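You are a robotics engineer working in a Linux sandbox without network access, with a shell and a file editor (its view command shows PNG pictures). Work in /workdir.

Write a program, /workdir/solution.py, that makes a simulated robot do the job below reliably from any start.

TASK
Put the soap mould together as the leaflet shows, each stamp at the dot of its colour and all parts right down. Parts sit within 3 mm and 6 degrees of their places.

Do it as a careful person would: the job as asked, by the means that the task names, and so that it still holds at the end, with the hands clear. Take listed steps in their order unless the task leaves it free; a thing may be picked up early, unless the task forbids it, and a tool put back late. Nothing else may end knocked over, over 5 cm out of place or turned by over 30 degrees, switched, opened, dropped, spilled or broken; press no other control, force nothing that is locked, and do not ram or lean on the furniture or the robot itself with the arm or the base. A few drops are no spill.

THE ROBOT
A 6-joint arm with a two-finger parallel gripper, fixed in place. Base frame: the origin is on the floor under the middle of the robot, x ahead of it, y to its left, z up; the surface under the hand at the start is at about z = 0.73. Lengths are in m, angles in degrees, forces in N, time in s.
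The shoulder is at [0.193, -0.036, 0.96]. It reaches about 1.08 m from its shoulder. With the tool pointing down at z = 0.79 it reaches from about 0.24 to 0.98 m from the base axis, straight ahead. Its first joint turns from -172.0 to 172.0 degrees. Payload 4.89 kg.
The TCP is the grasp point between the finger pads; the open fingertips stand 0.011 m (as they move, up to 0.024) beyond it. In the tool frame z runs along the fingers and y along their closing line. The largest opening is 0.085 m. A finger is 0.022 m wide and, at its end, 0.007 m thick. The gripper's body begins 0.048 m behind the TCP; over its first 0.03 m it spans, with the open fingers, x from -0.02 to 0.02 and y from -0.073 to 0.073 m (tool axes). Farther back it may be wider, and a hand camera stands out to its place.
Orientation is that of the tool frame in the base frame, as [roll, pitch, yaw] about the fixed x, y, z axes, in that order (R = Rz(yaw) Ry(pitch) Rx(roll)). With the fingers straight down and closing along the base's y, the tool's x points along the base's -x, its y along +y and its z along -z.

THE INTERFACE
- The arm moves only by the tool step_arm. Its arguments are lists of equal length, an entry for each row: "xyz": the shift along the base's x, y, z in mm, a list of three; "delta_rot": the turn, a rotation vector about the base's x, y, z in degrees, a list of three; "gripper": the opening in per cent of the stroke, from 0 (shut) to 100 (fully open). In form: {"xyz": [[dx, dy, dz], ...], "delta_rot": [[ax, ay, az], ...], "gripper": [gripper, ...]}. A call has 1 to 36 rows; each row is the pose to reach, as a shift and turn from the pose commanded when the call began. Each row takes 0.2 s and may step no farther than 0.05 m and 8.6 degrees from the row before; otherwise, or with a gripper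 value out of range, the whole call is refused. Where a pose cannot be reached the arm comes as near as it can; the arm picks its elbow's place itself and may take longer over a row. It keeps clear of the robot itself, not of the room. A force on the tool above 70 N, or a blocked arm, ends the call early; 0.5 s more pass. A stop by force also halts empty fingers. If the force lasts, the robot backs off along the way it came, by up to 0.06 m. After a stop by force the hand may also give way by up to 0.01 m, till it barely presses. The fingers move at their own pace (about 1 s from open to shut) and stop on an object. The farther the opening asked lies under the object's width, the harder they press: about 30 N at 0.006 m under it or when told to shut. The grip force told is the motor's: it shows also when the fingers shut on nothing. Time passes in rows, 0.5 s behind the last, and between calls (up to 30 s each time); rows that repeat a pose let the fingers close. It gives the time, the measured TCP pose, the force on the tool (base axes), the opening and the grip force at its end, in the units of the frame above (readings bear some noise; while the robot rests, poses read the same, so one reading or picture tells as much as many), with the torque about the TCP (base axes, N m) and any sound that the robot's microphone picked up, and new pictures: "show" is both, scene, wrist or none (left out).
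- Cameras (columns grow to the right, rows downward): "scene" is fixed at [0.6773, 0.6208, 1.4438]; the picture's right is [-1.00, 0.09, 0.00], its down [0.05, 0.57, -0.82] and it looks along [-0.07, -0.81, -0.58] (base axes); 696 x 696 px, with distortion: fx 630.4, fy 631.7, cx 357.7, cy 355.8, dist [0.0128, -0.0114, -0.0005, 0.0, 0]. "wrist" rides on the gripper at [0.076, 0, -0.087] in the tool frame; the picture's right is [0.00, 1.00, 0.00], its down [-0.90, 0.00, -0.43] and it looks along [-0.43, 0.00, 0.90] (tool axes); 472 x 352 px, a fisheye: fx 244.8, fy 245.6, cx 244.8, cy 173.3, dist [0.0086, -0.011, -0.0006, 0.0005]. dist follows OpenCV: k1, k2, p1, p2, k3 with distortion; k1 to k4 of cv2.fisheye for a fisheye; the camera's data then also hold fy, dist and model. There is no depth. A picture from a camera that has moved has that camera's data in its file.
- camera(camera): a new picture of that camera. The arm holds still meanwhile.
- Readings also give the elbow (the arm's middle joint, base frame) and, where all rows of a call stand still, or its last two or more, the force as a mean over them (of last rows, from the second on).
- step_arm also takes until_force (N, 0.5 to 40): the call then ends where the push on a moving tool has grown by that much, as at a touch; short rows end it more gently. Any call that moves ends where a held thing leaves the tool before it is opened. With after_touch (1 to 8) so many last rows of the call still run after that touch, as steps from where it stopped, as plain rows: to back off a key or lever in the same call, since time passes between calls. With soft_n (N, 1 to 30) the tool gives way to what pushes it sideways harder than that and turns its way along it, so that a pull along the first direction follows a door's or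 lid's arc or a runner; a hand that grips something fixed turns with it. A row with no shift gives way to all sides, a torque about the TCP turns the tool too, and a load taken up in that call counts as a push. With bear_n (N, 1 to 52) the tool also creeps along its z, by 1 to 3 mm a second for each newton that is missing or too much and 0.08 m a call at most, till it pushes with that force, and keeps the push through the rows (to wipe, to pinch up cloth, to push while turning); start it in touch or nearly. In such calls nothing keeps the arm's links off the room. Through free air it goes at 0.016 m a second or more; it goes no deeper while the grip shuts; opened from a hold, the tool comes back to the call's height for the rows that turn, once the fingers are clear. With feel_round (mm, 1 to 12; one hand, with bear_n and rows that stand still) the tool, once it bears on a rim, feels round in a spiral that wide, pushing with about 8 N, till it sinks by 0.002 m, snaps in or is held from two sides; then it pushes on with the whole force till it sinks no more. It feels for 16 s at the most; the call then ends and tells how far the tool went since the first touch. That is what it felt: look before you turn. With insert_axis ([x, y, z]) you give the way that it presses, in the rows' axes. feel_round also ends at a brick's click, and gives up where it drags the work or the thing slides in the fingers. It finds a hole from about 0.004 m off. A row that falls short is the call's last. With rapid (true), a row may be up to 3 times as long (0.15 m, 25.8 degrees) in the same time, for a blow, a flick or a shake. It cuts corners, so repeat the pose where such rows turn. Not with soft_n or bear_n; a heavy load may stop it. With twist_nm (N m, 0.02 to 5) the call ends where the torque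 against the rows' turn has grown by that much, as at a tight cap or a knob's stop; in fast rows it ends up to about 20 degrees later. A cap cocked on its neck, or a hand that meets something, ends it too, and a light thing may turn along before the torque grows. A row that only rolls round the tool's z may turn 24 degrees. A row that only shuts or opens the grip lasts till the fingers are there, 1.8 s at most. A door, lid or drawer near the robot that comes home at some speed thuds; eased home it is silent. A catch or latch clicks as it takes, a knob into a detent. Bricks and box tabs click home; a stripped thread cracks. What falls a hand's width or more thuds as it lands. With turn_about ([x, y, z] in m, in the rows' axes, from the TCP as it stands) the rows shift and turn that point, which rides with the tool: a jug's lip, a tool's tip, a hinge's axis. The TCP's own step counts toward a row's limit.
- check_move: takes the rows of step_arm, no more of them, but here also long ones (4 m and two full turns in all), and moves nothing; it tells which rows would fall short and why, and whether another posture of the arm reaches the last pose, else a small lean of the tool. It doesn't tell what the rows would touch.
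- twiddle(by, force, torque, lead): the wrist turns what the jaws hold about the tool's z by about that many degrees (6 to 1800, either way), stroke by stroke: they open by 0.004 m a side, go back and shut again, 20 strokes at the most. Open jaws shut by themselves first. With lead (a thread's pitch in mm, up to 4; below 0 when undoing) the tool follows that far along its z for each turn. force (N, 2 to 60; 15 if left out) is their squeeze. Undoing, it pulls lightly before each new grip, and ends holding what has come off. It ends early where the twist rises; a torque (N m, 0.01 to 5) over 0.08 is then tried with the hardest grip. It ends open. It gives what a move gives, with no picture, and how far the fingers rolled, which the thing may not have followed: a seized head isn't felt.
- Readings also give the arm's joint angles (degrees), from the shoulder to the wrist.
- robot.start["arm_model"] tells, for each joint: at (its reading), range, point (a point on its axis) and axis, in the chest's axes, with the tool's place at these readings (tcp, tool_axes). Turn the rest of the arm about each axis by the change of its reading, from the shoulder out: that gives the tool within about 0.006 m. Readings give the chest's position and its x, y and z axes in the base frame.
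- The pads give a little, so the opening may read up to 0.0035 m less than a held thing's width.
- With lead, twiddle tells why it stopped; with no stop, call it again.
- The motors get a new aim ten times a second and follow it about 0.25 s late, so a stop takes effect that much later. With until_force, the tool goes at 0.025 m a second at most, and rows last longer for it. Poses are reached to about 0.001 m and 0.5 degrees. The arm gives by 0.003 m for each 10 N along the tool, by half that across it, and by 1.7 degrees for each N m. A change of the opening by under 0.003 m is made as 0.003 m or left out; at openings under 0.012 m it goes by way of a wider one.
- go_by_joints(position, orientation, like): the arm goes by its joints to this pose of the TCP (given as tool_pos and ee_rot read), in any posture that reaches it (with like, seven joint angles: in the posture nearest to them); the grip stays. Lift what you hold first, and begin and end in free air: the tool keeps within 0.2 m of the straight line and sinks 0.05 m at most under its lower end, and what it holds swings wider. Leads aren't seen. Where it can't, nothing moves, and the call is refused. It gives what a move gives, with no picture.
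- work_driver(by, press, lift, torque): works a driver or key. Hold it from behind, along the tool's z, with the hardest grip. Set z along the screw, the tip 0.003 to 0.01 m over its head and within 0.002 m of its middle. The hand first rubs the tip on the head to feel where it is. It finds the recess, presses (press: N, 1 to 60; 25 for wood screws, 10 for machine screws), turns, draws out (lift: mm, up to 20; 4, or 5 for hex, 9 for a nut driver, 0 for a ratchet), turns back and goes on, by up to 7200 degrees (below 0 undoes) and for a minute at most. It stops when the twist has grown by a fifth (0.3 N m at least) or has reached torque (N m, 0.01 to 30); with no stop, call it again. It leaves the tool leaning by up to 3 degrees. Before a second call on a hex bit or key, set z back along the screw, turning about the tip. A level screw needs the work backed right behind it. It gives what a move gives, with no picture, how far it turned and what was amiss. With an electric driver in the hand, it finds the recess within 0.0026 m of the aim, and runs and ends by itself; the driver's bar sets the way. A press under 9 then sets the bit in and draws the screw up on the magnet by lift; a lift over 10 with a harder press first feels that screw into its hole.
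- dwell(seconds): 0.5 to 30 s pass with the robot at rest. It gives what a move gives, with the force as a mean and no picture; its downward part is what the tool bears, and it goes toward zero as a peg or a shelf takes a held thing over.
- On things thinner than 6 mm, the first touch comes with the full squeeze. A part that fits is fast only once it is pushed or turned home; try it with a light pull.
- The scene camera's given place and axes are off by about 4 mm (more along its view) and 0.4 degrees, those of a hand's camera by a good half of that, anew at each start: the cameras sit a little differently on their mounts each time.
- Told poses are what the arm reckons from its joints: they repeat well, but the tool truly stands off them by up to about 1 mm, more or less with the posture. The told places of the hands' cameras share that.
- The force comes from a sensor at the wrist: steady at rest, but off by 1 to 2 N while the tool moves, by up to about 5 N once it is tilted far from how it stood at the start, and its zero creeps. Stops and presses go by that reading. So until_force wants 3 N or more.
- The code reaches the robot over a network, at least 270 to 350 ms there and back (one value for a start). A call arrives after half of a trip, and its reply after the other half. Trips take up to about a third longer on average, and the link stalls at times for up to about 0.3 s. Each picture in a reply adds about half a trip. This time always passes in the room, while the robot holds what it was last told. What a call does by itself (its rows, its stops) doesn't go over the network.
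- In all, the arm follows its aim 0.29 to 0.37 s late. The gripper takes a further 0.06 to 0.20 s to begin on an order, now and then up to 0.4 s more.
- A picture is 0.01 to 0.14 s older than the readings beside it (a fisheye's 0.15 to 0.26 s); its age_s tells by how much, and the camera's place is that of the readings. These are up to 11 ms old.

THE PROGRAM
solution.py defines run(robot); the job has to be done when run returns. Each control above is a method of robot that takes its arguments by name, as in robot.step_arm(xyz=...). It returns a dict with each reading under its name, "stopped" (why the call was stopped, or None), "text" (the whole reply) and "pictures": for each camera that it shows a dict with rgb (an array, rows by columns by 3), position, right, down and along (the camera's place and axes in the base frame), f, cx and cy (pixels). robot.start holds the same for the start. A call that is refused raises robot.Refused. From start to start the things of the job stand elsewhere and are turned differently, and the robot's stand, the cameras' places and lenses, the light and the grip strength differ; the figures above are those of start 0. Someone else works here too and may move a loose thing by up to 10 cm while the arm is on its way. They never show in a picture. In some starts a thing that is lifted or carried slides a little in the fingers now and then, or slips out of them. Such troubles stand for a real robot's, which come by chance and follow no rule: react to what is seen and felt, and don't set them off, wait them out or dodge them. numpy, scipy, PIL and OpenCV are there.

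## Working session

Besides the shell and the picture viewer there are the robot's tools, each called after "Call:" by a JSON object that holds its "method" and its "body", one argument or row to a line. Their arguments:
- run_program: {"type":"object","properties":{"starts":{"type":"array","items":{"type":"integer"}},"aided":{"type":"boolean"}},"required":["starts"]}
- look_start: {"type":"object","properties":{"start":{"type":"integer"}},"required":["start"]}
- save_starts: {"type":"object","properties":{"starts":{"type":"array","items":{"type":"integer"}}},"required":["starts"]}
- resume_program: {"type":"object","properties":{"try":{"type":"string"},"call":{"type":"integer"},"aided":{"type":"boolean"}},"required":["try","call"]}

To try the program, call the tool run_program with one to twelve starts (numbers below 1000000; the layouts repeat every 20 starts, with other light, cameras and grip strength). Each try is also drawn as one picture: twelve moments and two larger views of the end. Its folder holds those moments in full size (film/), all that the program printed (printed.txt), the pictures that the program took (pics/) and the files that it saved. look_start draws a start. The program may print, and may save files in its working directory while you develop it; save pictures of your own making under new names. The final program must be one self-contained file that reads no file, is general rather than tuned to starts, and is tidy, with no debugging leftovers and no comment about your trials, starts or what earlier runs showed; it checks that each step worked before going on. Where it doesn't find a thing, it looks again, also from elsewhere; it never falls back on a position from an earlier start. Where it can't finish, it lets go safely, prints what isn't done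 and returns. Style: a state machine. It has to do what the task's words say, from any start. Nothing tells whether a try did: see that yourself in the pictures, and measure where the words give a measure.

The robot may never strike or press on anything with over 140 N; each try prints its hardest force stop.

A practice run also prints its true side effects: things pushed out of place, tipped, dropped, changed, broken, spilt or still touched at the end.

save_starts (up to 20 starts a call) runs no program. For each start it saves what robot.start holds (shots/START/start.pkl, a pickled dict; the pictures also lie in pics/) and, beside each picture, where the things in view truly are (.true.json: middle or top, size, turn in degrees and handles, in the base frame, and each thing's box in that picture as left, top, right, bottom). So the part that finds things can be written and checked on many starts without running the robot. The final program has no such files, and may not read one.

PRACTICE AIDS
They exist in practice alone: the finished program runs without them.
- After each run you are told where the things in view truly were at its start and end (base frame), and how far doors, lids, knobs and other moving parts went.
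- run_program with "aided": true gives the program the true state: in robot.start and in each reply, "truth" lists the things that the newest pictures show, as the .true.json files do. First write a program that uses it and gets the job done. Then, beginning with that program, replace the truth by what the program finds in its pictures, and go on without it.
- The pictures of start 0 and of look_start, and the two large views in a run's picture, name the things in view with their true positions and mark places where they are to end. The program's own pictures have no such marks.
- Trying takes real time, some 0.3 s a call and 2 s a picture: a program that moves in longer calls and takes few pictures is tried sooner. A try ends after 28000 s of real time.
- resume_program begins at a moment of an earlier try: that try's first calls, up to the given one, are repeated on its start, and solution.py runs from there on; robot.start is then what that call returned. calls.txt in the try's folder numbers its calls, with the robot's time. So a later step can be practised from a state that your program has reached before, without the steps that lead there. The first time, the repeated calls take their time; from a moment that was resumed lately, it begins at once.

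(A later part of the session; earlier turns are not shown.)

```bash
cd /workdir; cat src/d_arm.py; cat src/f_find.py
```

```text
# ---------------------------------------------------------------- the arm

DOWN = turn("y", 180)


def tip_reach(opening):
    """How far the fingertips stand beyond the TCP; they swing forward as the jaws close."""
    return np.sqrt(57.5 ** 2 - (opening / 2 - 5.7) ** 2) - 33.0


def finger_boxes(opening, closed=None):
    """Boxes in the tool frame round the gripper, or round all that it sweeps while closing so far."""
    closed = opening if closed is None else closed
    inner, outer, tip, drawn_back = closed / 2, opening / 2, tip_reach(closed), tip_reach(opening)
    fingers = [box(width, (side * inner, side * (outer + thickness)), (drawn_back - back, tip - front))
               for width, thickness, front, back in ((22, 8, 0, 7), (22, 15, 6, 38), (36, 31, 38, 60))
               for side in (1, -1)]
    return np.array(fingers + [box(40, 2 * max(outer + 31, 62), (-95, tip - 62)), box(76, 86, (-160, -68))])


def hand_boxes(opening, closed=None, approach=0.0):
    """The gripper with its camera and its plug, drawn out backward by the length of an approach."""
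    boxes = np.vstack([finger_boxes(opening, closed),
                       [box((38, 90), 30, (-135, -79)), box((-70, -38), 38, (-170, -100))]])
    boxes[:, 0, 2] -= approach
    return boxes


def lowest(poses, boxes):
    return apply_each(poses, corners(boxes))[..., 2].min(1)


@dataclass
class Hand:
    """The gripper at an opening, with what it holds, in the tool frame."""
    opening: float
    load: Thing = None

    def least(self, measure, tools):
        """For each tool pose, the lesser of a measure of the gripper's boxes and of its load's."""
        values = measure(tools, hand_boxes(self.opening))
        return np.minimum(values, measure(tools @ self.load.pose, self.load.shape.solids)) if self.load else values


class Kinematics:
    """Closed-form model of the arm with the elbow up, its lengths taken from the robot's own data."""

    def __init__(self, start):
        model = start["arm_model"]
        points = np.array(model["point"]) * 1000
        side = np.array(model["axis"][1])
        self.base = np.array(start["chest position"]) * 1000 + points[0]
        self.upper, self.fore = (np.linalg.norm(np.cross(points[j] - points[i], side))
                                 for i, j in ((1, 3), (3, 4)))
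        self.offset = (points[5] - points[0]) @ side
        self.link = abs((points[6] - points[5]) @ np.array(model["axis"][5]))
        self.hand = (np.array(model["tcp"]) * 1000 - points[5]) @ np.array(model["axis"][6])
        limits = np.delete(np.array(model["range"]), 2, 0) + [4, -4]
        limits[0, 0], limits[2, 0], limits[4] = -106, 14, (25, 155)    # clear of its own body, never stretched out
        self.limits = np.radians(limits)

    def _plane(self, first):
        zero = np.zeros_like(first)
        return (np.stack([np.cos(first), np.sin(first), zero], -1),
                np.stack([-np.sin(first), np.cos(first), zero], -1))

    def solve(self, tools):
        """Joint angles for tool poses, and whether each pose is within reach."""
        across, axis = tools[..., :3, 0], tools[..., :3, 2]
        wrist = tools[..., :3, 3] - self.hand * axis - self.base
        radius = np.maximum(np.hypot(wrist[..., 0], wrist[..., 1]), self.offset)
        first = np.arctan2(wrist[..., 1], wrist[..., 0]) - np.arcsin(self.offset / radius)
        out, side = self._plane(first)
        link = unit(np.cross(axis, side))
        end = wrist - self.link * link
        far, high = np.sum(end * out, -1), end[..., 2]
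        bend = np.arccos(np.clip((far ** 2 + high ** 2 - self.upper ** 2 - self.fore ** 2)
                                 / (2 * self.upper * self.fore), -1, 1))
        second = np.arctan2(far, high) - np.arctan2(self.fore * np.sin(bend),
                                                    self.upper + self.fore * np.cos(bend))
        fourth = second + bend - np.arctan2(-link[..., 2], np.sum(link * out, -1))
        fifth = np.arccos(np.clip(np.sum(axis * side, -1), -1, 1))
        sixth = np.arctan2(np.sum(np.cross(across, link) * axis, -1), -np.sum(link * across, -1))
        joints = np.stack([first, second, bend, fourth, fifth, sixth], -1)
        within = np.all((joints > self.limits[:, 0]) & (joints < self.limits[:, 1]), -1)
        return joints, within & (far > 200)

    def reaches(self, tools):
        return self.solve(np.asarray(tools))[1]

    def _chain(self, joints):
        out, side = self._plane(joints[:, 0])
        _, second, bend, fourth, fifth, _ = joints.T[..., None]

        def leaning(angle):
            return np.sin(angle) * out + np.cos(angle) * UP

        elbow = self.base + self.upper * leaning(second)
        end = elbow + self.fore * leaning(second + bend)
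        link = leaning(second + bend - fourth + np.pi / 2)
        axis = np.sin(fifth) * np.cross(side, link) + np.cos(fifth) * side
        return elbow, end, end + self.offset * side, link, axis

    def tools(self, joints):
        _, _, knee, link, axis = self._chain(joints)
        across = -link * np.cos(joints[:, 5:]) - np.cross(axis, link) * np.sin(joints[:, 5:])
        tools = np.tile(np.eye(4), (len(joints), 1, 1))
        tools[:, :3] = np.stack([across, np.cross(axis, across), axis,
                                 knee + self.link * link + self.hand * axis], -1)
        return tools

    def balls(self, tools):
        """For each tool pose the centres of balls that enclose the forearm and the wrist, and their radii."""
        elbow, end, knee, link, axis = self._chain(self.solve(tools)[0])
        wrist = knee + self.link * link
        centres = np.stack([*np.linspace(elbow, end, 7), (end + knee) / 2, knee, knee - 20 * link,
                            wrist, wrist + 50 * axis, wrist + 95 * axis], 1)
        return centres, np.r_[np.full(10, 58.0), 52, 48, 44]

    def swing(self, start, end, bow=0.0):
        """Close-set poses from start to end as the joints would move, at an even slope and bowed inward."""
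        first, last = self.solve(np.array([start, end]))[0]
        count = int(max(gap_between(start, end)[0] / 15, np.degrees(abs(last - first).max()) / 3, bow / 5)) + 1
        shares = np.arange(1, count + 1) / count
        tools = self.tools(first + shares[:, None] * (last - first))
        tools[:, 2, 3] = start[2, 3] + shares * (end[2, 3] - start[2, 3])
        tools = moved(tools, self.inward(tools) * bow * np.sin(np.pi * shares)[:, None])
        tools[-1] = end
        return tools

    def inward(self, tools):
        return unit((self.base - tools[..., :3, 3]) * (1, 1, 0))


def straight(start, end, step):
    """Poses on the straight way to the end, so many mm apart; a degree counts as 5.5 mm."""
    twist = to_twist(inverse(start) @ end)
    length = max(np.linalg.norm(twist[:3]), np.degrees(np.linalg.norm(twist[3:])) * 5.5)
    count = int(length / step) + 1
    return [start @ from_twist(twist * (i + 1) / count) for i in range(count)]


class Arm:
    """Moves the tool along given poses, always reckoning from its latest readings."""

    def __init__(self, robot):
        self.robot = robot
        self.model = Kinematics(robot.start)
        self._read(robot.start)
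        self.jaws = 85.0

    def _read(self, reply):
        rotation = Rotation.from_euler("xyz", reply["ee_rot"], degrees=True).as_matrix()
        self.tool = pose(np.array(reply["tool_pos"]) * 1000, rotation)
        self.opening = reply["opening"] * 1000
        self.stopped = reply.get("stopped")

    def _step(self, rows, **options):
        turns = Rotation.from_matrix(rows[:, :3, :3] @ self.tool[:3, :3].T)
        self._read(self.robot.step_arm(xyz=(rows[:, :3, 3] - self.tool[:3, 3]).tolist(),
                                       delta_rot=turns.as_rotvec(degrees=True).tolist(),
                                       gripper=[self.jaws / 0.85] * len(rows), **options))

    def run(self, rows, **options):
        """Steps through the poses; says whether the last one was reached without a stop."""
        for start in range(0, len(rows), 36):
            chunk = np.array(rows[start:start + 36])
            self._step(chunk, **options)
            distance, angle = gap_between(self.tool, chunk[-1])
            if self.stopped or distance > 5 or angle > 3:
                return False
        return True

    def go(self, target, step=20.0, **options):
        return self.run(straight(self.tool, target, step), **options)

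    def follow(self, path):
        """Goes along close-set poses in the longest rows that are allowed."""
        rows, last = [], self.tool
        for here, ahead in zip(path, [*path[1:], None]):
            if ahead is None or np.any(np.array(gap_between(last, ahead)) > (40, 7.2)):
                rows += straight(last, here, 41)
                last = here
        return self.run(rows)

    def set_jaws(self, opening):
        self.jaws = float(np.clip(opening, 0, 85))
        self._step(np.array([self.tool] * 2))




# ---------------------------------------------------------------- finding things

def disc(radius):
    return cv2.getStructuringElement(cv2.MORPH_ELLIPSE, (2 * radius + 1, 2 * radius + 1))


def colour_map(view, colours):
    smooth = cv2.GaussianBlur(view.rgb, (0, 0), 0.7)
    return sum(view.camera.chance(colour, smooth) for colour in colours)


def vote(views, maps, points):
    """The mean of the views' maps at the points; a single view counts half."""
    total, count = np.zeros(points.shape[:-1], np.float32), 0
    for view, values in zip(views, maps):
        rows, columns, seen = view.locate(points)
        total += values[rows, columns] * seen
        count = count + seen
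    return total / np.maximum(count, min(2, len(views)))


class Plan:
    """A grid of level points round a frame's origin."""

    def __init__(self, frame, length, depth, cell):
        self.frame, self.cell = frame, cell
        self.low, self.size = np.array([-length / 2, -depth / 2]), (length // cell, depth // cell)
        self.local = grid(box(length, depth, 0), cell).reshape(*self.size, 3)
        self.points = apply(frame, self.local)

    def read(self, values, points):
        cells = ((apply(inverse(self.frame), points)[..., :2] - self.low) // self.cell).astype(int)
        return values[tuple(np.clip(cells[..., a], 0, self.size[a] - 1) for a in (0, 1))]


class Table(Plan):
    """How far each place lies inside the table top, and how far from the tall things behind the bed."""

    def __init__(self, frame, views):
        super().__init__(frame, 1800, 1200, 6)
        share = vote(views, [colour_map(view, ("table", "board")) for view in views], self.points)
        under_bed = np.all(abs(self.local[..., :2]) < BED.size[:2] / 2 + 12, -1)
        labels, _ = ndimage.label(ndimage.binary_opening(share > 0.45, disc(2)) | under_bed)
        bare = np.uint8(labels == labels[under_bed][0])
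        top = cv2.fillConvexPoly(np.zeros_like(bare), cv2.convexHull(cv2.findNonZero(bare)), 1) > 0
        low = ndimage.binary_fill_holes(cv2.morphologyEx(bare, cv2.MORPH_CLOSE, disc(14)))
        tall = np.logical_or.accumulate(~low & (self.local[..., 1] > 110), 1)
        self.inside = ndimage.distance_transform_edt(top & ~tall) * self.cell
        self.room = ndimage.distance_transform_edt(~tall) * self.cell

    def mask(self, view):
        """The pixels of a view that have the table top behind them."""
        rows, columns, seen = view.locate(self.points[self.inside > 0])
        mask = np.zeros(view.usable.shape, np.uint8)
        mask[rows[seen], columns[seen]] = 1
        return cv2.morphologyEx(mask, cv2.MORPH_CLOSE, disc(12))


def flat_places(shape, colours, views, plan, count=1):
    """The likeliest level places of a big flat thing, but for a half turn, each with its score."""
    seen = vote(views, [colour_map(view, colours) for view in views], plan.points + UP * shape.solids[0, 1, 2])
    span = int(np.linalg.norm(shape.size) / 2 / plan.cell) + 6
    offsets = (np.indices((2 * span + 1,) * 2).transpose(1, 2, 0) - span) * plan.cell
    yaws, scores, places = range(0, 180, 3), [], []
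    for yaw in yaws:
        beyond = np.max(abs(offsets @ turn("z", yaw)[:2, :2]) - shape.size[:2] / 2, -1)
        inner, outer = beyond < 0, (beyond > 0) & (beyond < 25)
        scores.append(cv2.filter2D(seen, -1, np.float32(inner / inner.sum() - outer / outer.sum())))
    scores = np.array(scores)
    for _ in range(count):
        yaw, row, column = np.unravel_index(scores.argmax(), scores.shape)
        places.append((scores.max(), plan.frame @ shift(*plan.local[row, column]) @ turn("z", yaws[yaw])))
        scores[:, np.linalg.norm(plan.local - plan.local[row, column], axis=-1) < shape.size[:2].min()] = -1
    return places


def find_boards(views, table, known):
    """The two boards, told apart by their racks."""
    fits = []
    for _, place in flat_places(WALL_BOARD, ("board",), views, table, 2):
        tries = [Thing(shape, "board", place @ half) for shape in (STAMP_BOARD, WALL_BOARD) for half in HALF_TURNS]
        near = views_of(tries[0], views)
        for board in tries * bool(near):
            align([board], near, known, slack=LEVEL)
        fits.append([(credit(board, near, known), board) for board in tries])
    pairs = [pair for pair in itertools.product(*fits) if pair[0][1].shape is not pair[1][1].shape]
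    return [board for worth, board in max(pairs, key=lambda pair: pair[0][0] + pair[1][0]) if worth > 0.05]


def read_dots(bed, views):
    """How well the bed's dots match the stamps' colours, and in which order they do so best."""
    spots = apply(bed.pose, [grid(box(6, 6, 0), 2) + (x, DOT_Y, BED_TOP) for x in POCKETS])
    hues = unit(np.array([np.mean(TINTS[colour][:2], 0) for colour in STAMP_COLOURS]))
    likeness, count = np.zeros((4, 4)), np.full((4, 1), 1e-9)
    for view in views:
        rows, columns, seen = view.locate(spots)
        tints = tint(view.rgb[rows, columns].mean(1), view.camera.grey)
        weights = seen.all(1)[:, None] * np.linalg.norm(tints, axis=1, keepdims=True)
        likeness, count = likeness + weights * (unit(tints) @ hues.T), count + weights
    return max((np.mean((likeness / count)[range(4), order]), [STAMP_COLOURS[i] for i in order])
               for order in itertools.permutations(range(4)))


def views_of(thing, views, count=5):
    """The nearest views that show a good part of the thing."""
    points = apply(thing.pose, thing.shape.skin[::7])
    showing = [view for view in views if view.locate(points)[2].mean() > 0.35]
    return sorted(showing, key=lambda view: np.linalg.norm(view.pose[:3, 3] - thing.centre))[:count]


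def credit(thing, views, others):
    """How well the views bear out the thing, from 0 to 1: its edges and its colour both count."""
    if not views:
        return 0.0
    shares, counts = np.array([view.colour_share(thing, others) for view in views]).T
    return edge_share(thing, views, others)[0] * (shares @ counts / max(counts.sum(), 10)) ** 2


def support_gap(thing, others):
    """How far the thing floats above all that could carry it; negative where it sinks in."""
    gaps = [box_gaps((inverse(other.pose) @ thing.pose)[None], thing.shape.solids, other.shape.boxes)[0]
            for other in others]
    return min([lowest(thing.pose[None], thing.shape.solids)[0] - TABLE_Z, *gaps])


def pin_pose(head, way):
    """The pose of a pin whose shaft points that way from its head."""
    across = unit(np.cross(way, UP) + (1e-6, 0, 0))
    return pose(head, np.c_[across, np.cross(across, way), -way]) @ shift(*-PIN_HEAD)


def shaft_poses(pin, views, others, count=3):
    """The pin as it is, and turned about its head to where the views show something like its shaft."""
    head = apply(pin.pose, PIN_HEAD)
    rises = np.linspace(-1, 1, 6000)
    around = np.arange(len(rises)) * np.pi * (3 - np.sqrt(5))
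    ways = np.c_[np.sqrt(1 - rises ** 2)[:, None] * np.c_[np.cos(around), np.sin(around)], rises]
    ways = ways[(rises < 0.5) & (head[2] + PIN_HEAD[2] * rises > TABLE_Z - 2)]
    points = head + ways[:, None] * np.arange(15, 58, 3.5)[:, None]
    total, number = 0, 0
    for view in views:
        side = unit(np.cross(ways[:, None], points - view.pose[:3, 3]))
        picture = cv2.GaussianBlur(np.float32(view.rgb), (0, 0), 0.6)
        left, *inside, right = (blend(picture, view.pixels(apply(inverse(view.pose), points + side * offset)))
                                for offset in (-4.6, -1.5, 0, 1.5, 4.6))
        ridge = np.minimum(*(np.linalg.norm(np.array(inside) - flank, axis=-1) for flank in (left, right))).mean(0)
        seen = view.shows(points.reshape(-1, 3), others).reshape(ridge.shape)
        total, number = total + np.sum(seen * ridge / (ridge + 12), 1), number + seen.sum(1)
    scores = total / np.maximum(number, 0.6 * len(views) * points.shape[1])
    poses = [pin_pose(head, -pin.pose[:3, 2])]
    for _ in range(count):
        way = ways[scores.argmax()]
        scores[ways @ way > 0.97] = 0
        poses.append(pin_pose(head, way))
    return poses


def best_twin(thing, views, others):
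    """Of the poses that look nearly alike the one that fits best; in doubt the more upright one."""
    poses = [thing.pose @ twin for twin in (STAND, *KINDS[thing.shape].twins)]
    twins = [thing.at(place) for place in (shaft_poses(thing, views, others) if thing.shape is PIN else poses)]
    for twin in twins:
        align([twin], views, others, NEAR)
    return max(twins, key=lambda twin: credit(twin, views, others) + 0.05 * twin.pose[2, 2]
               + 0.06 * np.clip(support_gap(twin, others) + 1.5, -4, 0))


def levelled(thing, views, others):
    """The thing's pose as it would rest on a level face, if the views bear that out about as well as its own."""
    rests = PIN_RESTS if thing.shape is PIN else np.vstack([np.eye(3), -np.eye(3)])
    upward = max(rests @ thing.pose[:3, :3].T, key=lambda way: way[2])
    if upward[2] < np.cos(np.radians(9)):
        return thing.pose
    frame = shift(*thing.heart)
    level = thing.at(frame @ from_twist(np.r_[0, 0, 0, np.cross(upward, UP)]) @ inverse(frame) @ thing.pose)
    align([level], views, others, (3, 2, 1.5), (2, 2, 2, 0.1, 0.1, 2), frame)
    return level.pose if credit(level, views, others) > 0.88 * credit(thing, views, others) else thing.pose


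def is_known(thing, others):
    return any(other.shape is thing.shape and np.linalg.norm(other.heart - thing.heart) < 9 for other in others)


def confirmed(thing, views, others, slack=(3, 3, 3, 5, 5, 5)):
    """The thing with its pose refined if the views show it about where it is expected, else None."""
    thing, views = thing.at(thing.pose), views_of(thing, views)
    if not views or is_known(thing, others):
        return None
    align([thing], views, others, NEAR, slack)
    return thing if credit(thing, views, others) > 0.28 else None


class Search:
    """Finds things of known shape where several views agree on their colour."""
    FINE, HEIGHT = 2.5, 102

    def __init__(self, views, table, random):
        self.views, self.random, self.wanted = views, random, table.inside > 0
        heights = np.arange(table.cell / 2, self.HEIGHT, table.cell)
        self.voxels = np.float32(table.points[self.wanted][:, None] + heights[:, None] * UP)
        self.ground = [colour_map(view, ("table", "board", "bed")) for view in views]
        self.on_table = [table.mask(view) for view in views]
        self.pixels = []
        for view in views:
            rows, columns, seen = view.locate(self.voxels)
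            self.pixels.append(np.int32(np.where(seen, rows * view.rgb.shape[1] + columns, -1)))
        self.count = np.maximum(sum(np.uint8(pixels >= 0) for pixels in self.pixels), 2)

    def _maps(self, colour, known):
        """For each view: positive where the colour is not yet accounted for, negative on the ground."""
        maps = []
        for view, ground, on_table in zip(self.views, self.ground, self.on_table):
            taken = 1 - on_table if colour in ("wood", "white") else np.zeros_like(on_table)
            for thing in known:
                if thing.colour == colour:
                    view.paint(taken, thing)
            maps.append(np.where(cv2.dilate(taken, disc(2)), 0, colour_map(view, (colour,)) - ground))
        return maps

    def _clusters(self, maps):
        """Groups of voxels that most views see in the colour, the weightiest first."""
        votes = sum(np.append(cv2.dilate(values, disc(1)), 0)[pixels]
                    for values, pixels in zip(maps, self.pixels)) / self.count
        hull = np.zeros((*self.wanted.shape, votes.shape[1]), bool)
        hull[self.wanted] = votes > 0.45
        labels = ndimage.label(hull, np.ones((3, 3, 3)))[0][self.wanted]
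        weights = np.bincount(labels.ravel(), np.maximum(votes, 0).ravel() ** 3)[1:]
        return [self.voxels[labels == label + 1] for label in np.argsort(-weights)[:4] if weights[label] > 3]

    def _climb(self, shape, rest, seeds, low, volume):
        """Random search for the pose that puts the shape's skin in the voted volume and its halo outside."""
        middle = shape.skin.mean(0)
        samples = np.float32(np.vstack([self.random.choice(shape.skin, 80), self.random.choice(shape.halo, 60)])
                             - middle)
        radii = np.sqrt(np.sum(shape.size ** 2) - shape.size ** 2) / 2
        centres = self.random.choice(seeds, 2500) + self.random.normal(0, 2, (2500, 3))
        turns = Rotation.from_euler("z", self.random.uniform(0, 7, (2500, 1))).as_matrix() @ rest[:3, :3]
        for spread in (6, 5, 4, 3, 2.5, 2, 1.5, 1, 0.7, 0):
            below = (turns[:, 2] @ (corners(shape.solids) - middle).T).min(1)
            centres[:, 2] = np.maximum(centres[:, 2], TABLE_Z - below)
            cells = (samples @ np.float32(transposed(turns)) + np.float32(centres - low)[:, None]) / self.FINE
            values = volume.take(np.ravel_multi_index(np.int32(cells).T, volume.shape, mode="clip"))
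            scores = values[:80].mean(0) - 0.4 * np.maximum(values[80:], 0).mean(0)
            best = np.repeat(np.argsort(-scores)[:30], 10)
            nudge = self.random.normal(0, spread, (300, 6)) * (np.arange(300) % 10 > 0)[:, None]
            centres = centres[best] + nudge[:, :3] * 0.7
            turns = turns[best] @ Rotation.from_rotvec(nudge[:, 3:] / radii).as_matrix()
        return scores.max(), pose(centres[0], turns[0]) @ shift(*-middle)

    def find(self, shape, colour, known):
        """One more thing of this shape and colour besides the known ones, or None."""
        maps = self._maps(colour, known)
        best, best_credit = None, 0.22
        for seeds in self._clusters(maps):
            bounds = np.array([seeds.min(0) - 15, seeds.max(0) + 15], float)
            counts = np.ceil((bounds[1] - bounds[0]) / self.FINE).astype(int)
            bounds[1] = bounds[0] + counts * self.FINE
            if np.linalg.norm(bounds[1] - bounds[0]) < np.ptp(shape.skin, axis=0).max():
                continue
            points = np.float32(grid(bounds, self.FINE)).reshape(*counts, 3)
            near = [i for i, view in enumerate(self.views) if view.locate(seeds)[2].any()]
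            volume = vote([self.views[i] for i in near], [maps[i] for i in near], points)
            guesses = [self._climb(shape, rest, seeds, bounds[0], volume) for rest in KINDS[shape].rests]
            for score, place in guesses:
                thing = Thing(shape, colour, place)
                views = views_of(thing, self.views)
                if score < max(0.1, 0.75 * max(s for s, _ in guesses)) or len(views) < 2:
                    continue
                align([thing], views, known)
                thing = best_twin(thing, views, known)
                worth = credit(thing, views, known)
                fresh = vote(self.views, maps, apply(thing.pose, shape.skin)).mean()
                if DEBUG: print('   ', KINDS[shape].name, colour, len(seeds), round(score, 2), 'credit', round(worth, 2), 'fresh', round(fresh, 2), thing.centre, thing.pose[2, :3], len(views))
                if worth > best_credit and fresh > 0.25 and support_gap(thing, known) < 12:
                    best, best_credit = thing, worth
            if best_credit > 0.45:
                break
        return best


DEBUG = False
```

```bash
cd /workdir; cat src/g_plan.py; cat dev/hook.py dev/build.py dev/ed.py
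```

```text
# ---------------------------------------------------------------- room to move

AMPLE = 25.0        # gaps are not told apart beyond this
APPROACH = 45.0     # the hand comes in and leaves along its fingers from this far
STAND_RADIUS, STAND_TOP = 240.0, 805.0      # the robot's own pedestal
OVERHEAD = 828.0    # what travels stays above this height, clear of all that stands on the table


def box_gaps(poses, own, other):
    """The least gap between boxes at each pose and other boxes, along the best separating axis."""
    turns, axes = poses[:, :3, :3], np.broadcast_to(np.eye(3), (len(poses), 3, 3))
    crossed = np.cross(axes[:, :, None], transposed(turns)[:, None]).reshape(-1, 9, 3)
    axes = transposed(np.concatenate([axes, transposed(turns), unit(crossed + 1e-6)], 1))
    apart = (apply_each(poses, own.mean(1)) @ axes)[:, :, None] - (other.mean(1) @ axes)[:, None]
    spans = ((np.ptp(own, axis=1) @ abs(transposed(turns) @ axes))[:, :, None]
             + (np.ptp(other, axis=1) @ abs(axes))[:, None])
    return (abs(apart) - spans / 2).max(3).min((1, 2))


def ball_gaps(centres, radii, boxes):
    """The least gap between each row of balls and the boxes."""
    outside = np.maximum(abs(centres[:, :, None] - boxes.mean(1)) - np.ptp(boxes, axis=1) / 2, 0)
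    return (np.linalg.norm(outside, axis=3).min(2) - radii).min(1)


class Space:
    """The room that the table, the tall things behind it and the things on it leave."""

    def __init__(self, model, table, things):
        self.model, self.table, self.things = model, table, things

    def _tall_gap(self, points, radii=0.0):
        return (self.table.read(self.table.room, points) - radii - 15).min(1) if self.table else AMPLE

    def thing_gaps(self, poses, boxes):
        points = apply_each(poses, corners(boxes))
        low, high, gaps = points.min(1) - AMPLE, points.max(1) + AMPLE, np.full(len(poses), AMPLE)
        for thing in self.things:
            extent = apply(thing.pose, corners(thing.shape.bounds))
            near = np.flatnonzero(np.all((low < extent.max(0)) & (high > extent.min(0)), 1))
            for rows in np.array_split(near, len(near) // 500 + 1):
                gaps[rows] = np.minimum(gaps[rows],
                                        box_gaps(inverse(thing.pose) @ poses[rows], boxes, thing.shape.solids))
        return np.minimum(gaps, self._tall_gap(points))

    def gaps(self, poses, boxes):
        return np.minimum(self.thing_gaps(poses, boxes), lowest(poses, boxes) - TABLE_Z)

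    def arm_clear(self, tools, load=None):
        """Whether the arm reaches each pose with its wrist and forearm clear of everything."""
        centres, radii = self.model.balls(tools)
        above = centres[..., 2] - radii
        off_stand = np.maximum(np.linalg.norm(centres[..., :2], axis=2) - radii - STAND_RADIUS, above - STAND_TOP)
        gaps = np.minimum(np.minimum(above - TABLE_Z, off_stand).min(1), self._tall_gap(centres, radii))
        for thing in self.things:
            gaps = np.minimum(gaps, ball_gaps(apply(inverse(thing.pose), centres), radii, thing.shape.bounds[None]))
        if load:
            local = apply_each(inverse(tools @ load.pose), centres)
            gaps = np.minimum(gaps, ball_gaps(local, radii, load.shape.bounds[None]))
        return self.model.reaches(tools) & (gaps > 10)

    def raised(self, tool, height):
        """The pose raised to the height, and drawn in as far as the arm needs to reach it."""
        lift, inward = UP * max(height - tool[2, 3], 0), self.model.inward(tool)
        tries = np.array([moved(tool, lift + inward * d) for d in range(0, 300, 15)])
        return tries[self.model.reaches(tries).argmax()]

    def route(self, start, end, hand):
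        """A free way between two poses, as low and direct as can be, or None."""
        ends = np.array([start, end])
        margin = min(10, hand.least(self.gaps, ends).min() - 1)
        swing = self.model.swing(start, end)
        overhead = OVERHEAD + np.max(swing[:, 2, 3] - hand.least(lowest, swing))
        nearby = np.all(np.array(gap_between(start, end)) < (50, 20))
        ways = [(overhead + extra, bow) for extra in (0, 50, 130, 240) for bow in (0, 70, 150, 250)]
        for height, bow in [(0, 0)] * int(nearby) + ways:
            up, over = (self.raised(tool, height) for tool in ends)
            path = np.array([*straight(start, up, 15), *self.model.swing(up, over, bow), *straight(over, end, 15)])
            beyond = np.linalg.norm(path[:, :3, 3] - start[:3, 3], axis=1) > 30
            if self.arm_clear(path[beyond], hand.load).all() and hand.least(self.gaps, path).min() > margin:
                return path
        if DEBUG: print('   route', start[:3, 3], end[:3, 3], margin, hand.least(self.gaps, path).min(), len(path), hand.least(self.gaps, path).argmin(), np.flatnonzero(~self.model.reaches(path))[[0, -1] if not self.model.reaches(path).all() else []], np.flatnonzero(~self.arm_clear(path, hand.load))[:3], np.degrees(self.model.solve(ends)[0]).round().ravel())
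        return None


# ---------------------------------------------------------------- grasps

@dataclass
class Grasps:
    """Tool poses in a part's frame that pinch one width of it, with what each costs."""
    tools: np.ndarray
    costs: np.ndarray
    width: float
    opening: float

    def only(self, rows, extra=0.0):
        return Grasps(self.tools[rows], (self.costs + extra)[rows], self.width, self.opening)


@functools.cache
def grasps_of(shape):
    """Every way to pinch the shape with enough of the pads, the hand clear of it."""
    kind, families = KINDS[shape], []
    for block, axis in kind.grips:
        size, axes = block[1] - block[0], np.roll(np.eye(3), 1 - axis, 0)
        width = size[axis]
        steps = np.maximum(size / 10, 2)
        thin = (size < 5) & (np.arange(3) != axis)
        counts = np.where(thin | (np.arange(3) == axis), 0, (size / 2 + 4) // steps)
        tips = block.mean(0) + np.array(list(itertools.product(*(
            np.arange(-n, n + 1) * step for n, step in zip(counts, steps)))))
        turns = [pose(rotation=axes.T) @ turn("y", pitch) @ side @ shift(z=-tip_reach(width))
                 for pitch in range(0, 360, 15) for side in HALF_TURNS]
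        tools = np.array([moved(np.array(turns), tip) for tip in tips]).reshape(-1, 4, 4)
        for across in np.flatnonzero(thin):     # a finger's corner reaches just short of the far face
            reach = size[across] / 2 - 0.8 - 11 * abs(tools[:, across, 0])
            tools[:, across, 3] += np.sign(tools[:, across, 2].round(3)) * reach
        pad = grid(box(22, 0, (tip_reach(width) - 30, tip_reach(width))), 2)
        points = apply_each(np.float32(tools), np.float32(pad))
        touching = np.all((points > block[0]) & (points < block[1]), 2)
        area = touching.sum(1) * 4.0
        middle = np.einsum("nk,nki->ni", touching, points) * 4 / np.maximum(area, 1)[:, None]
        depth = tip_reach(width) - touching @ pad[:, 2] * 4 / np.maximum(area, 1)
        aside = abs(touching @ pad[:, 0]) * 4 / np.maximum(area, 1)
        lever = np.linalg.norm((middle - shape.centre) * np.where(shape.size > 50, 1, 0.2), axis=1)
        costs = (np.maximum(260 / np.maximum(area, 1) - 1, 0) * 0.9 + np.maximum(depth - 9, 0) / 4
                 + aside / 4 + lever * (0.02 + kind.weight / 50))
        tools, costs = tools[area >= 8], costs[area >= 8]
        hand = hand_boxes(width + 8, approach=APPROACH)
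        clear = np.concatenate([(box_gaps(some, hand[:4], shape.solids) > 3)
                                & (box_gaps(some, hand[4:], shape.solids) > 3.9)
                                for some in np.array_split(tools, 12)])
        families.append(Grasps(tools[clear], costs[clear], width, min(width + 16, 85)))
    return families


def strain(model, tools):
    """What speaks against tool poses: a lean of the hand, and joints near the ends of their travel."""
    joints, reached = model.solve(tools)
    spare = np.degrees(np.minimum(joints - model.limits[:, 0], model.limits[:, 1] - joints)).min(1)
    lean = np.degrees(np.arccos(np.clip(-tools[:, 2, 2], -1, 1)))
    return np.where(reached & (lean < 68), (lean / 35) ** 2 + np.maximum(12 - spare, 0) / 8, np.inf)


def hand_costs(space, tools, width, opening, rise):
    """What it costs to bring the hand to each pose, work the jaws and lift; infinite where it cannot."""
    model = space.model
    costs = strain(model, tools)
    rows = np.flatnonzero(np.isfinite(costs))
    fine = model.reaches(tools[rows] @ shift(z=-APPROACH)) & model.reaches(moved(tools[rows], UP * rise))
    rows = rows[fine]
    gaps = space.gaps(tools[rows], hand_boxes(opening, width, APPROACH))
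    rows, gaps = rows[gaps > 0.6], gaps[gaps > 0.6]
    fine = space.arm_clear(tools[rows])
    result = np.full(len(tools), np.inf)
    result[rows[fine]] = (costs[rows] + np.maximum(1 - gaps / 6, 0) ** 2 * 3)[fine]
    return result


@dataclass
class Move:
    """One transfer of a part: how it is taken, and where it goes. Without a seat it goes on the table."""
    cost: float
    grasp: np.ndarray
    width: float
    opening: float
    target: np.ndarray
    seat: Seat = None


class Planner:
    """Finds the next transfer on a part's way into one of the seats."""

    def __init__(self, space, bed, seats, whim, random):
        self.space, self.bed, self.seats = space, bed, seats
        self.whim, self.random = whim, random

    def takes(self, part):
        """The grasps that can take the part as it lies."""
        spins = KINDS[PIN].symmetries[:6] if part.shape is PIN else [STAND]
        rise = 40 if part.shape in (PIN, DIVIDER) and part.pose[2, 2] > 0.9 else 20
        found = []
        for family in grasps_of(part.shape):
            tools = np.concatenate([spin @ family.tools for spin in spins])
            costs = np.tile(family.costs, len(spins)) + self.whim * self.random.random(len(tools))
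            level = abs((part.pose @ tools)[:, 2, 1]) < (0.3 if part.shape is PIN else 0.75)
            for opening, extra in ((family.opening, 0), (family.width + 6, 1.5)):
                grasps = Grasps(tools[level], costs[level] + extra, family.width, opening)
                more = hand_costs(self.space, part.pose @ grasps.tools, grasps.width, opening, rise)
                found.append(grasps.only(np.isfinite(more), more))
                level[level] = ~(more < 1.5)
        return [grasps for grasps in found if len(grasps.costs)]

    def puts(self, part, families, targets, play, rise):
        """For each target pose the best move there, if there is one."""
        moves = [None] * len(targets)
        for grasps in families if len(targets) else ():
            pitches = np.round(grasps.tools[:, :3, :3].reshape(-1, 9), 2)
            groups = np.unique(pitches, axis=0, return_inverse=True)[1].ravel()
            grasps = grasps.only(np.concatenate([rows[np.argsort(grasps.costs[rows])[:8]] for rows in (
                np.flatnonzero(groups == group) for group in np.unique(groups))]))
            tools = (targets[:, None] @ grasps.tools).reshape(-1, 4, 4)
            costs = hand_costs(self.space, tools, grasps.width, min(grasps.width + play, 85), rise)
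            for i, row in enumerate(costs.reshape(len(targets), -1) + grasps.costs):
                if row.min() < (moves[i].cost if moves[i] else np.inf):
                    moves[i] = Move(row.min(), grasps.tools[row.argmin()], grasps.width, grasps.opening, targets[i])
        return moves

    def into_seat(self, part, families):
        best = None
        for seat in self.seats:
            for move in filter(None, self.puts(part, families, seat.poses(self.bed), 6, KINDS[part.shape].entry + 30)):
                joints = self.space.model.solve(np.array([part.pose, move.target]) @ move.grasp)[0]
                move.cost += abs(joints[1, 5] - joints[0, 5]) / 6 + abs(joints[1, 5]) / 10
                if best is None or move.cost < best.cost:
                    move.seat, best = seat, move
        return best

    def _spots(self, shape, stands):
        """Poses in which a part could be set down on the bare table."""
        table = self.space.table
        points = table.points[::4, ::4][table.inside[::4, ::4] > 30]
        room = np.minimum(table.read(table.room, points) - 60, 110)
        for thing in self.space.things:
            local = apply(inverse(thing.pose), points + UP * 10)[:, None]
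            room = np.minimum(room, ball_gaps(local, 0, thing.shape.bounds[None]))
        worth = room - abs(np.linalg.norm((points - self.space.model.base)[:, :2], axis=1) - 580) / 6
        targets = []
        for _ in range(3):
            point = points[worth.argmax()]
            worth[np.linalg.norm(points - point, axis=1) < 130] = -np.inf
            for stand, yaw in itertools.product(stands, range(0, 360, 30)):
                place = shift(*point) @ turn("z", heading(table.frame) + yaw) @ stand @ shift(*-shape.centre)
                targets.append(moved(place, UP * (TABLE_Z - lowest(place[None], shape.solids)[0])))
        targets = np.array(targets)
        on_table = table.read(table.inside, apply_each(targets, corners(shape.bounds))).min(1) > 12
        return targets[on_table & (self.space.thing_gaps(targets, shape.solids) > 12)]

    def onto_table(self, part, families, stands):
        """The moves that set the part down on the table, grouped by how it then stands, best first."""
        groups = {}
        for move in sorted(filter(None, self.puts(part, families, self._spots(part.shape, stands), 16, 20)),
                           key=lambda move: move.cost):
            groups.setdefault(tuple(move.target[2, :3].round()), []).append(move)
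        return list(groups.values())

    def onward(self, part, families, stops):
        """The best move that brings the part into a seat with just so many stops on the table."""
        if not stops or not families:
            return self.into_seat(part, families)
        best = None
        for group in self.onto_table(part, families, KINDS[part.shape].stands):
            for move in group[:5 if stops == 1 else 1]:
                there = part.at(move.target)
                later = self.onward(there, self.takes(there), stops - 1)
                if later:
                    move.cost += later.cost + 3
                    best = move if best is None or move.cost < best.cost else best
        return best

    def plan(self, part, families=None, least_stops=0):
        """The best next move; more stops on the table are looked into only while the best is poor."""
        families = self.takes(part) if families is None else families
        best = None
        for stops in range(least_stops, 3):
            move = self.onward(part, families, stops)
            if move and (best is None or move.cost < best.cost):
                best = move
            if best and best.cost < 7 + 9 * stops:
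                break
        return best

    def anywhere(self, load, families):
        """A move that just puts a held part on the table: so that it stands, or else as it hangs."""
        for stands in (KINDS[load.shape].stands, [pose(rotation=load.pose[:3, :3])]):
            if groups := self.onto_table(load, families, stands):
                return groups[0][0]
        return None


# ---------------------------------------------------------------- where to look from

class Outlooks:
    """Tool poses from which the camera sees given points; it picks them to complement each other."""
    LEANS = np.array([turn("z", toward) @ turn("y", lean) @ turn("z", spin) @ DOWN
                      for lean in (0, 14, 28, 42) for toward in range(0, 360, 45 if lean else 360)
                      for spin in range(0, 360, 30)])
    NEED = np.array([1.0, 1.0, 0.7, 0.3, 0.1])

    def __init__(self, space, hand, sample, eye, points, aims, distance, random):
        ray = (self.LEANS @ eye)[:, :3, :3] @ unit(np.array([0, -0.29, 1]))
        tools = moved(self.LEANS, -(self.LEANS @ eye)[:, :3, 3] - distance * ray)
        tools = np.concatenate([moved(tools, aim) for aim in aims])
        tools = moved(tools, UP * np.maximum(OVERHEAD - 12 - hand.least(lowest, tools), 0)[:, None])
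        tools = random.permutation(tools[np.isfinite(strain(space.model, tools))])[:900]
        self.tools = tools[(hand.least(space.gaps, tools) > 12) & space.arm_clear(tools, hand.load)]
        self.model, self.points = space.model, points
        eyes = self.tools @ eye
        rays = points - eyes[:, None, :3, 3]
        covered = sample.locate_local(rays @ eyes[:, :3, :3])[2]
        for thing in space.things if len(aims) == 1 else ():
            local = apply(inverse(thing.pose), np.broadcast_to(points, rays.shape).reshape(-1, 3))
            covered &= ~screened(local, local - rays.reshape(-1, 3) @ thing.pose[:3, :3],
                                 thing.shape.boxes).reshape(covered.shape)
        self.worth = covered * np.minimum(distance / np.linalg.norm(rays, axis=2), 1) ** 1.5
        self.rays, self.novelty = unit(rays), np.ones(covered.shape)
        self.times_seen = np.zeros(len(points), int)

    def pick(self, start, spin=None):
        """The most telling pose still left, not too far from start; spin asks for an angle of the last joint."""
        joints = self.model.solve(self.tools)[0]
        far = abs(joints - self.model.solve(start)[0]) @ (0, 0, 0, 0.1, 0.1, 0.15)
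        if spin is not None:
            far = (joints[:, 5] - np.radians(spin)) ** 2 * 4
        need = self.NEED[np.minimum(self.times_seen, len(self.NEED) - 1)]
        best = np.argmax((self.worth * self.novelty) @ need * np.exp(-far - strain(self.model, self.tools) / 4))
        seen = self.worth[best] > 0.3
        apart = np.linalg.norm(self.rays - self.rays[best], axis=2) / 0.7
        self.novelty = np.where(seen, np.minimum(self.novelty, apart), self.novelty)
        self.times_seen += seen
        return self.tools[best]


import resource, pickle, time, traceback
DEBUG = True
np.set_printoptions(suppress=True, precision=2, linewidth=170)
_print = print; _said = set()
_log = open('log.txt', 'w')
def print(*a):
    t = ' '.join(map(str, a)); _log.write(t + '\n'); _log.flush()
    if not t.startswith(' ') and (len(_said) < 6 or t.startswith(('end', 'The', 'Not'))) and t not in _said: _said.add(t); _print(t[:110])
class Spy:
    def __init__(s, robot):
        s.r = robot; s.start = robot.start; s.Refused = robot.Refused; s.f = open('log.pkl', 'wb'); s.n = 0; s.tabled = False; s.pics = 0; s.clock = 0
        pickle.dump(robot.start, s.f)
    def __getattr__(s, name):
        def call(**k):
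            o = getattr(s.r, name)(**k); s.n += 1; c = dict(o); s.clock = o.get('clock', s.clock); j = s.job
            if o.get('pictures'):
                s.pics += 1
                c['pictures'] = {n: dict(p, rgb=cv2.imencode('.png', p['rgb'])[1]) for n, p in o['pictures'].items()}
            if j.table and not s.tabled: s.tabled = True; pickle.dump(j.table.__dict__, open('table.pkl', 'wb'))
            snap = dict(things=[(KINDS[t.shape].name, t.colour, t.pose.copy(), t is j.part) for t in j.mould + j.boards + j.loose], held=j.held and j.held.pose.copy(),
                        mount=j.camera.mount, grey=j.camera.grey, state=s.state, tool=j.arm.tool, opening=j.arm.opening)
            pickle.dump((name, k, c, snap), s.f); s.f.flush()
            return o
        return call
def run(robot):
    spy = Spy(robot); job = spy.job = Job(spy)
    def wrap(name):
        f = getattr(job, name)
        def g():
            spy.state = name
            if name == STOP: raise SystemExit
            print(' >', name, 'call', spy.n, 'pic', spy.pics, 't', round(spy.clock), 'cpu', round(time.process_time()), job.part.name if job.part else '')
            return f()
        g.__name__ = name; setattr(job, name, g)
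    for name in STATES.split(): wrap(name)
    try: job.run()
    except SystemExit: pass
    except Exception: print(traceback.format_exc()[-150:]); _log.write(traceback.format_exc())
    print('end calls', spy.n, 'pics', spy.pics, 't', round(spy.clock), 'cpu', round(time.process_time()), 'loose', len(job.loose), 'setbacks', job.setbacks, 'MB', resource.getrusage(0).ru_maxrss // 1024)
    pickle.dump(('end', {}, {}, dict(things=[(KINDS[t.shape].name, t.colour, t.pose.copy(), False) for t in job.mould + job.boards + job.loose])), spy.f); spy.f.close()
STATES = 'find_bed calibrate survey choose inspect pick lift carry set_down line_up insert verify final_check refind_bed recover give_up'
import glob,sys,re
s=''.join(open(f).read() for f in sorted(glob.glob('/workdir/src/*.py')))
if 'final' in sys.argv:
    s=''.join(l for l in s.splitlines(True) if not re.match(r'\s*if DEBUG\b',l)).replace('\n\nDEBUG = False\n','')
else:
    s+=open('/workdir/dev/hook.py').read()+'STOP = %r\n'%(sys.argv[1] if len(sys.argv)>1 else '')
compile(s,'solution.py','exec'); open('/workdir/solution.py','w').write(s); print(len(s.splitlines()),'lines')
def sub(p,*pairs):
    s=open(p).read()
    for a,b in pairs:
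        assert a in s,(p,a[:60]); s=s.replace(a,b)
    open(p,'w').write(s)
def between(p,a,b,new):
    s=open(p).read(); i=s.index(a); j=s.index(b,i) if b else len(s); open(p,'w').write(s[:i]+new+s[j:])
```

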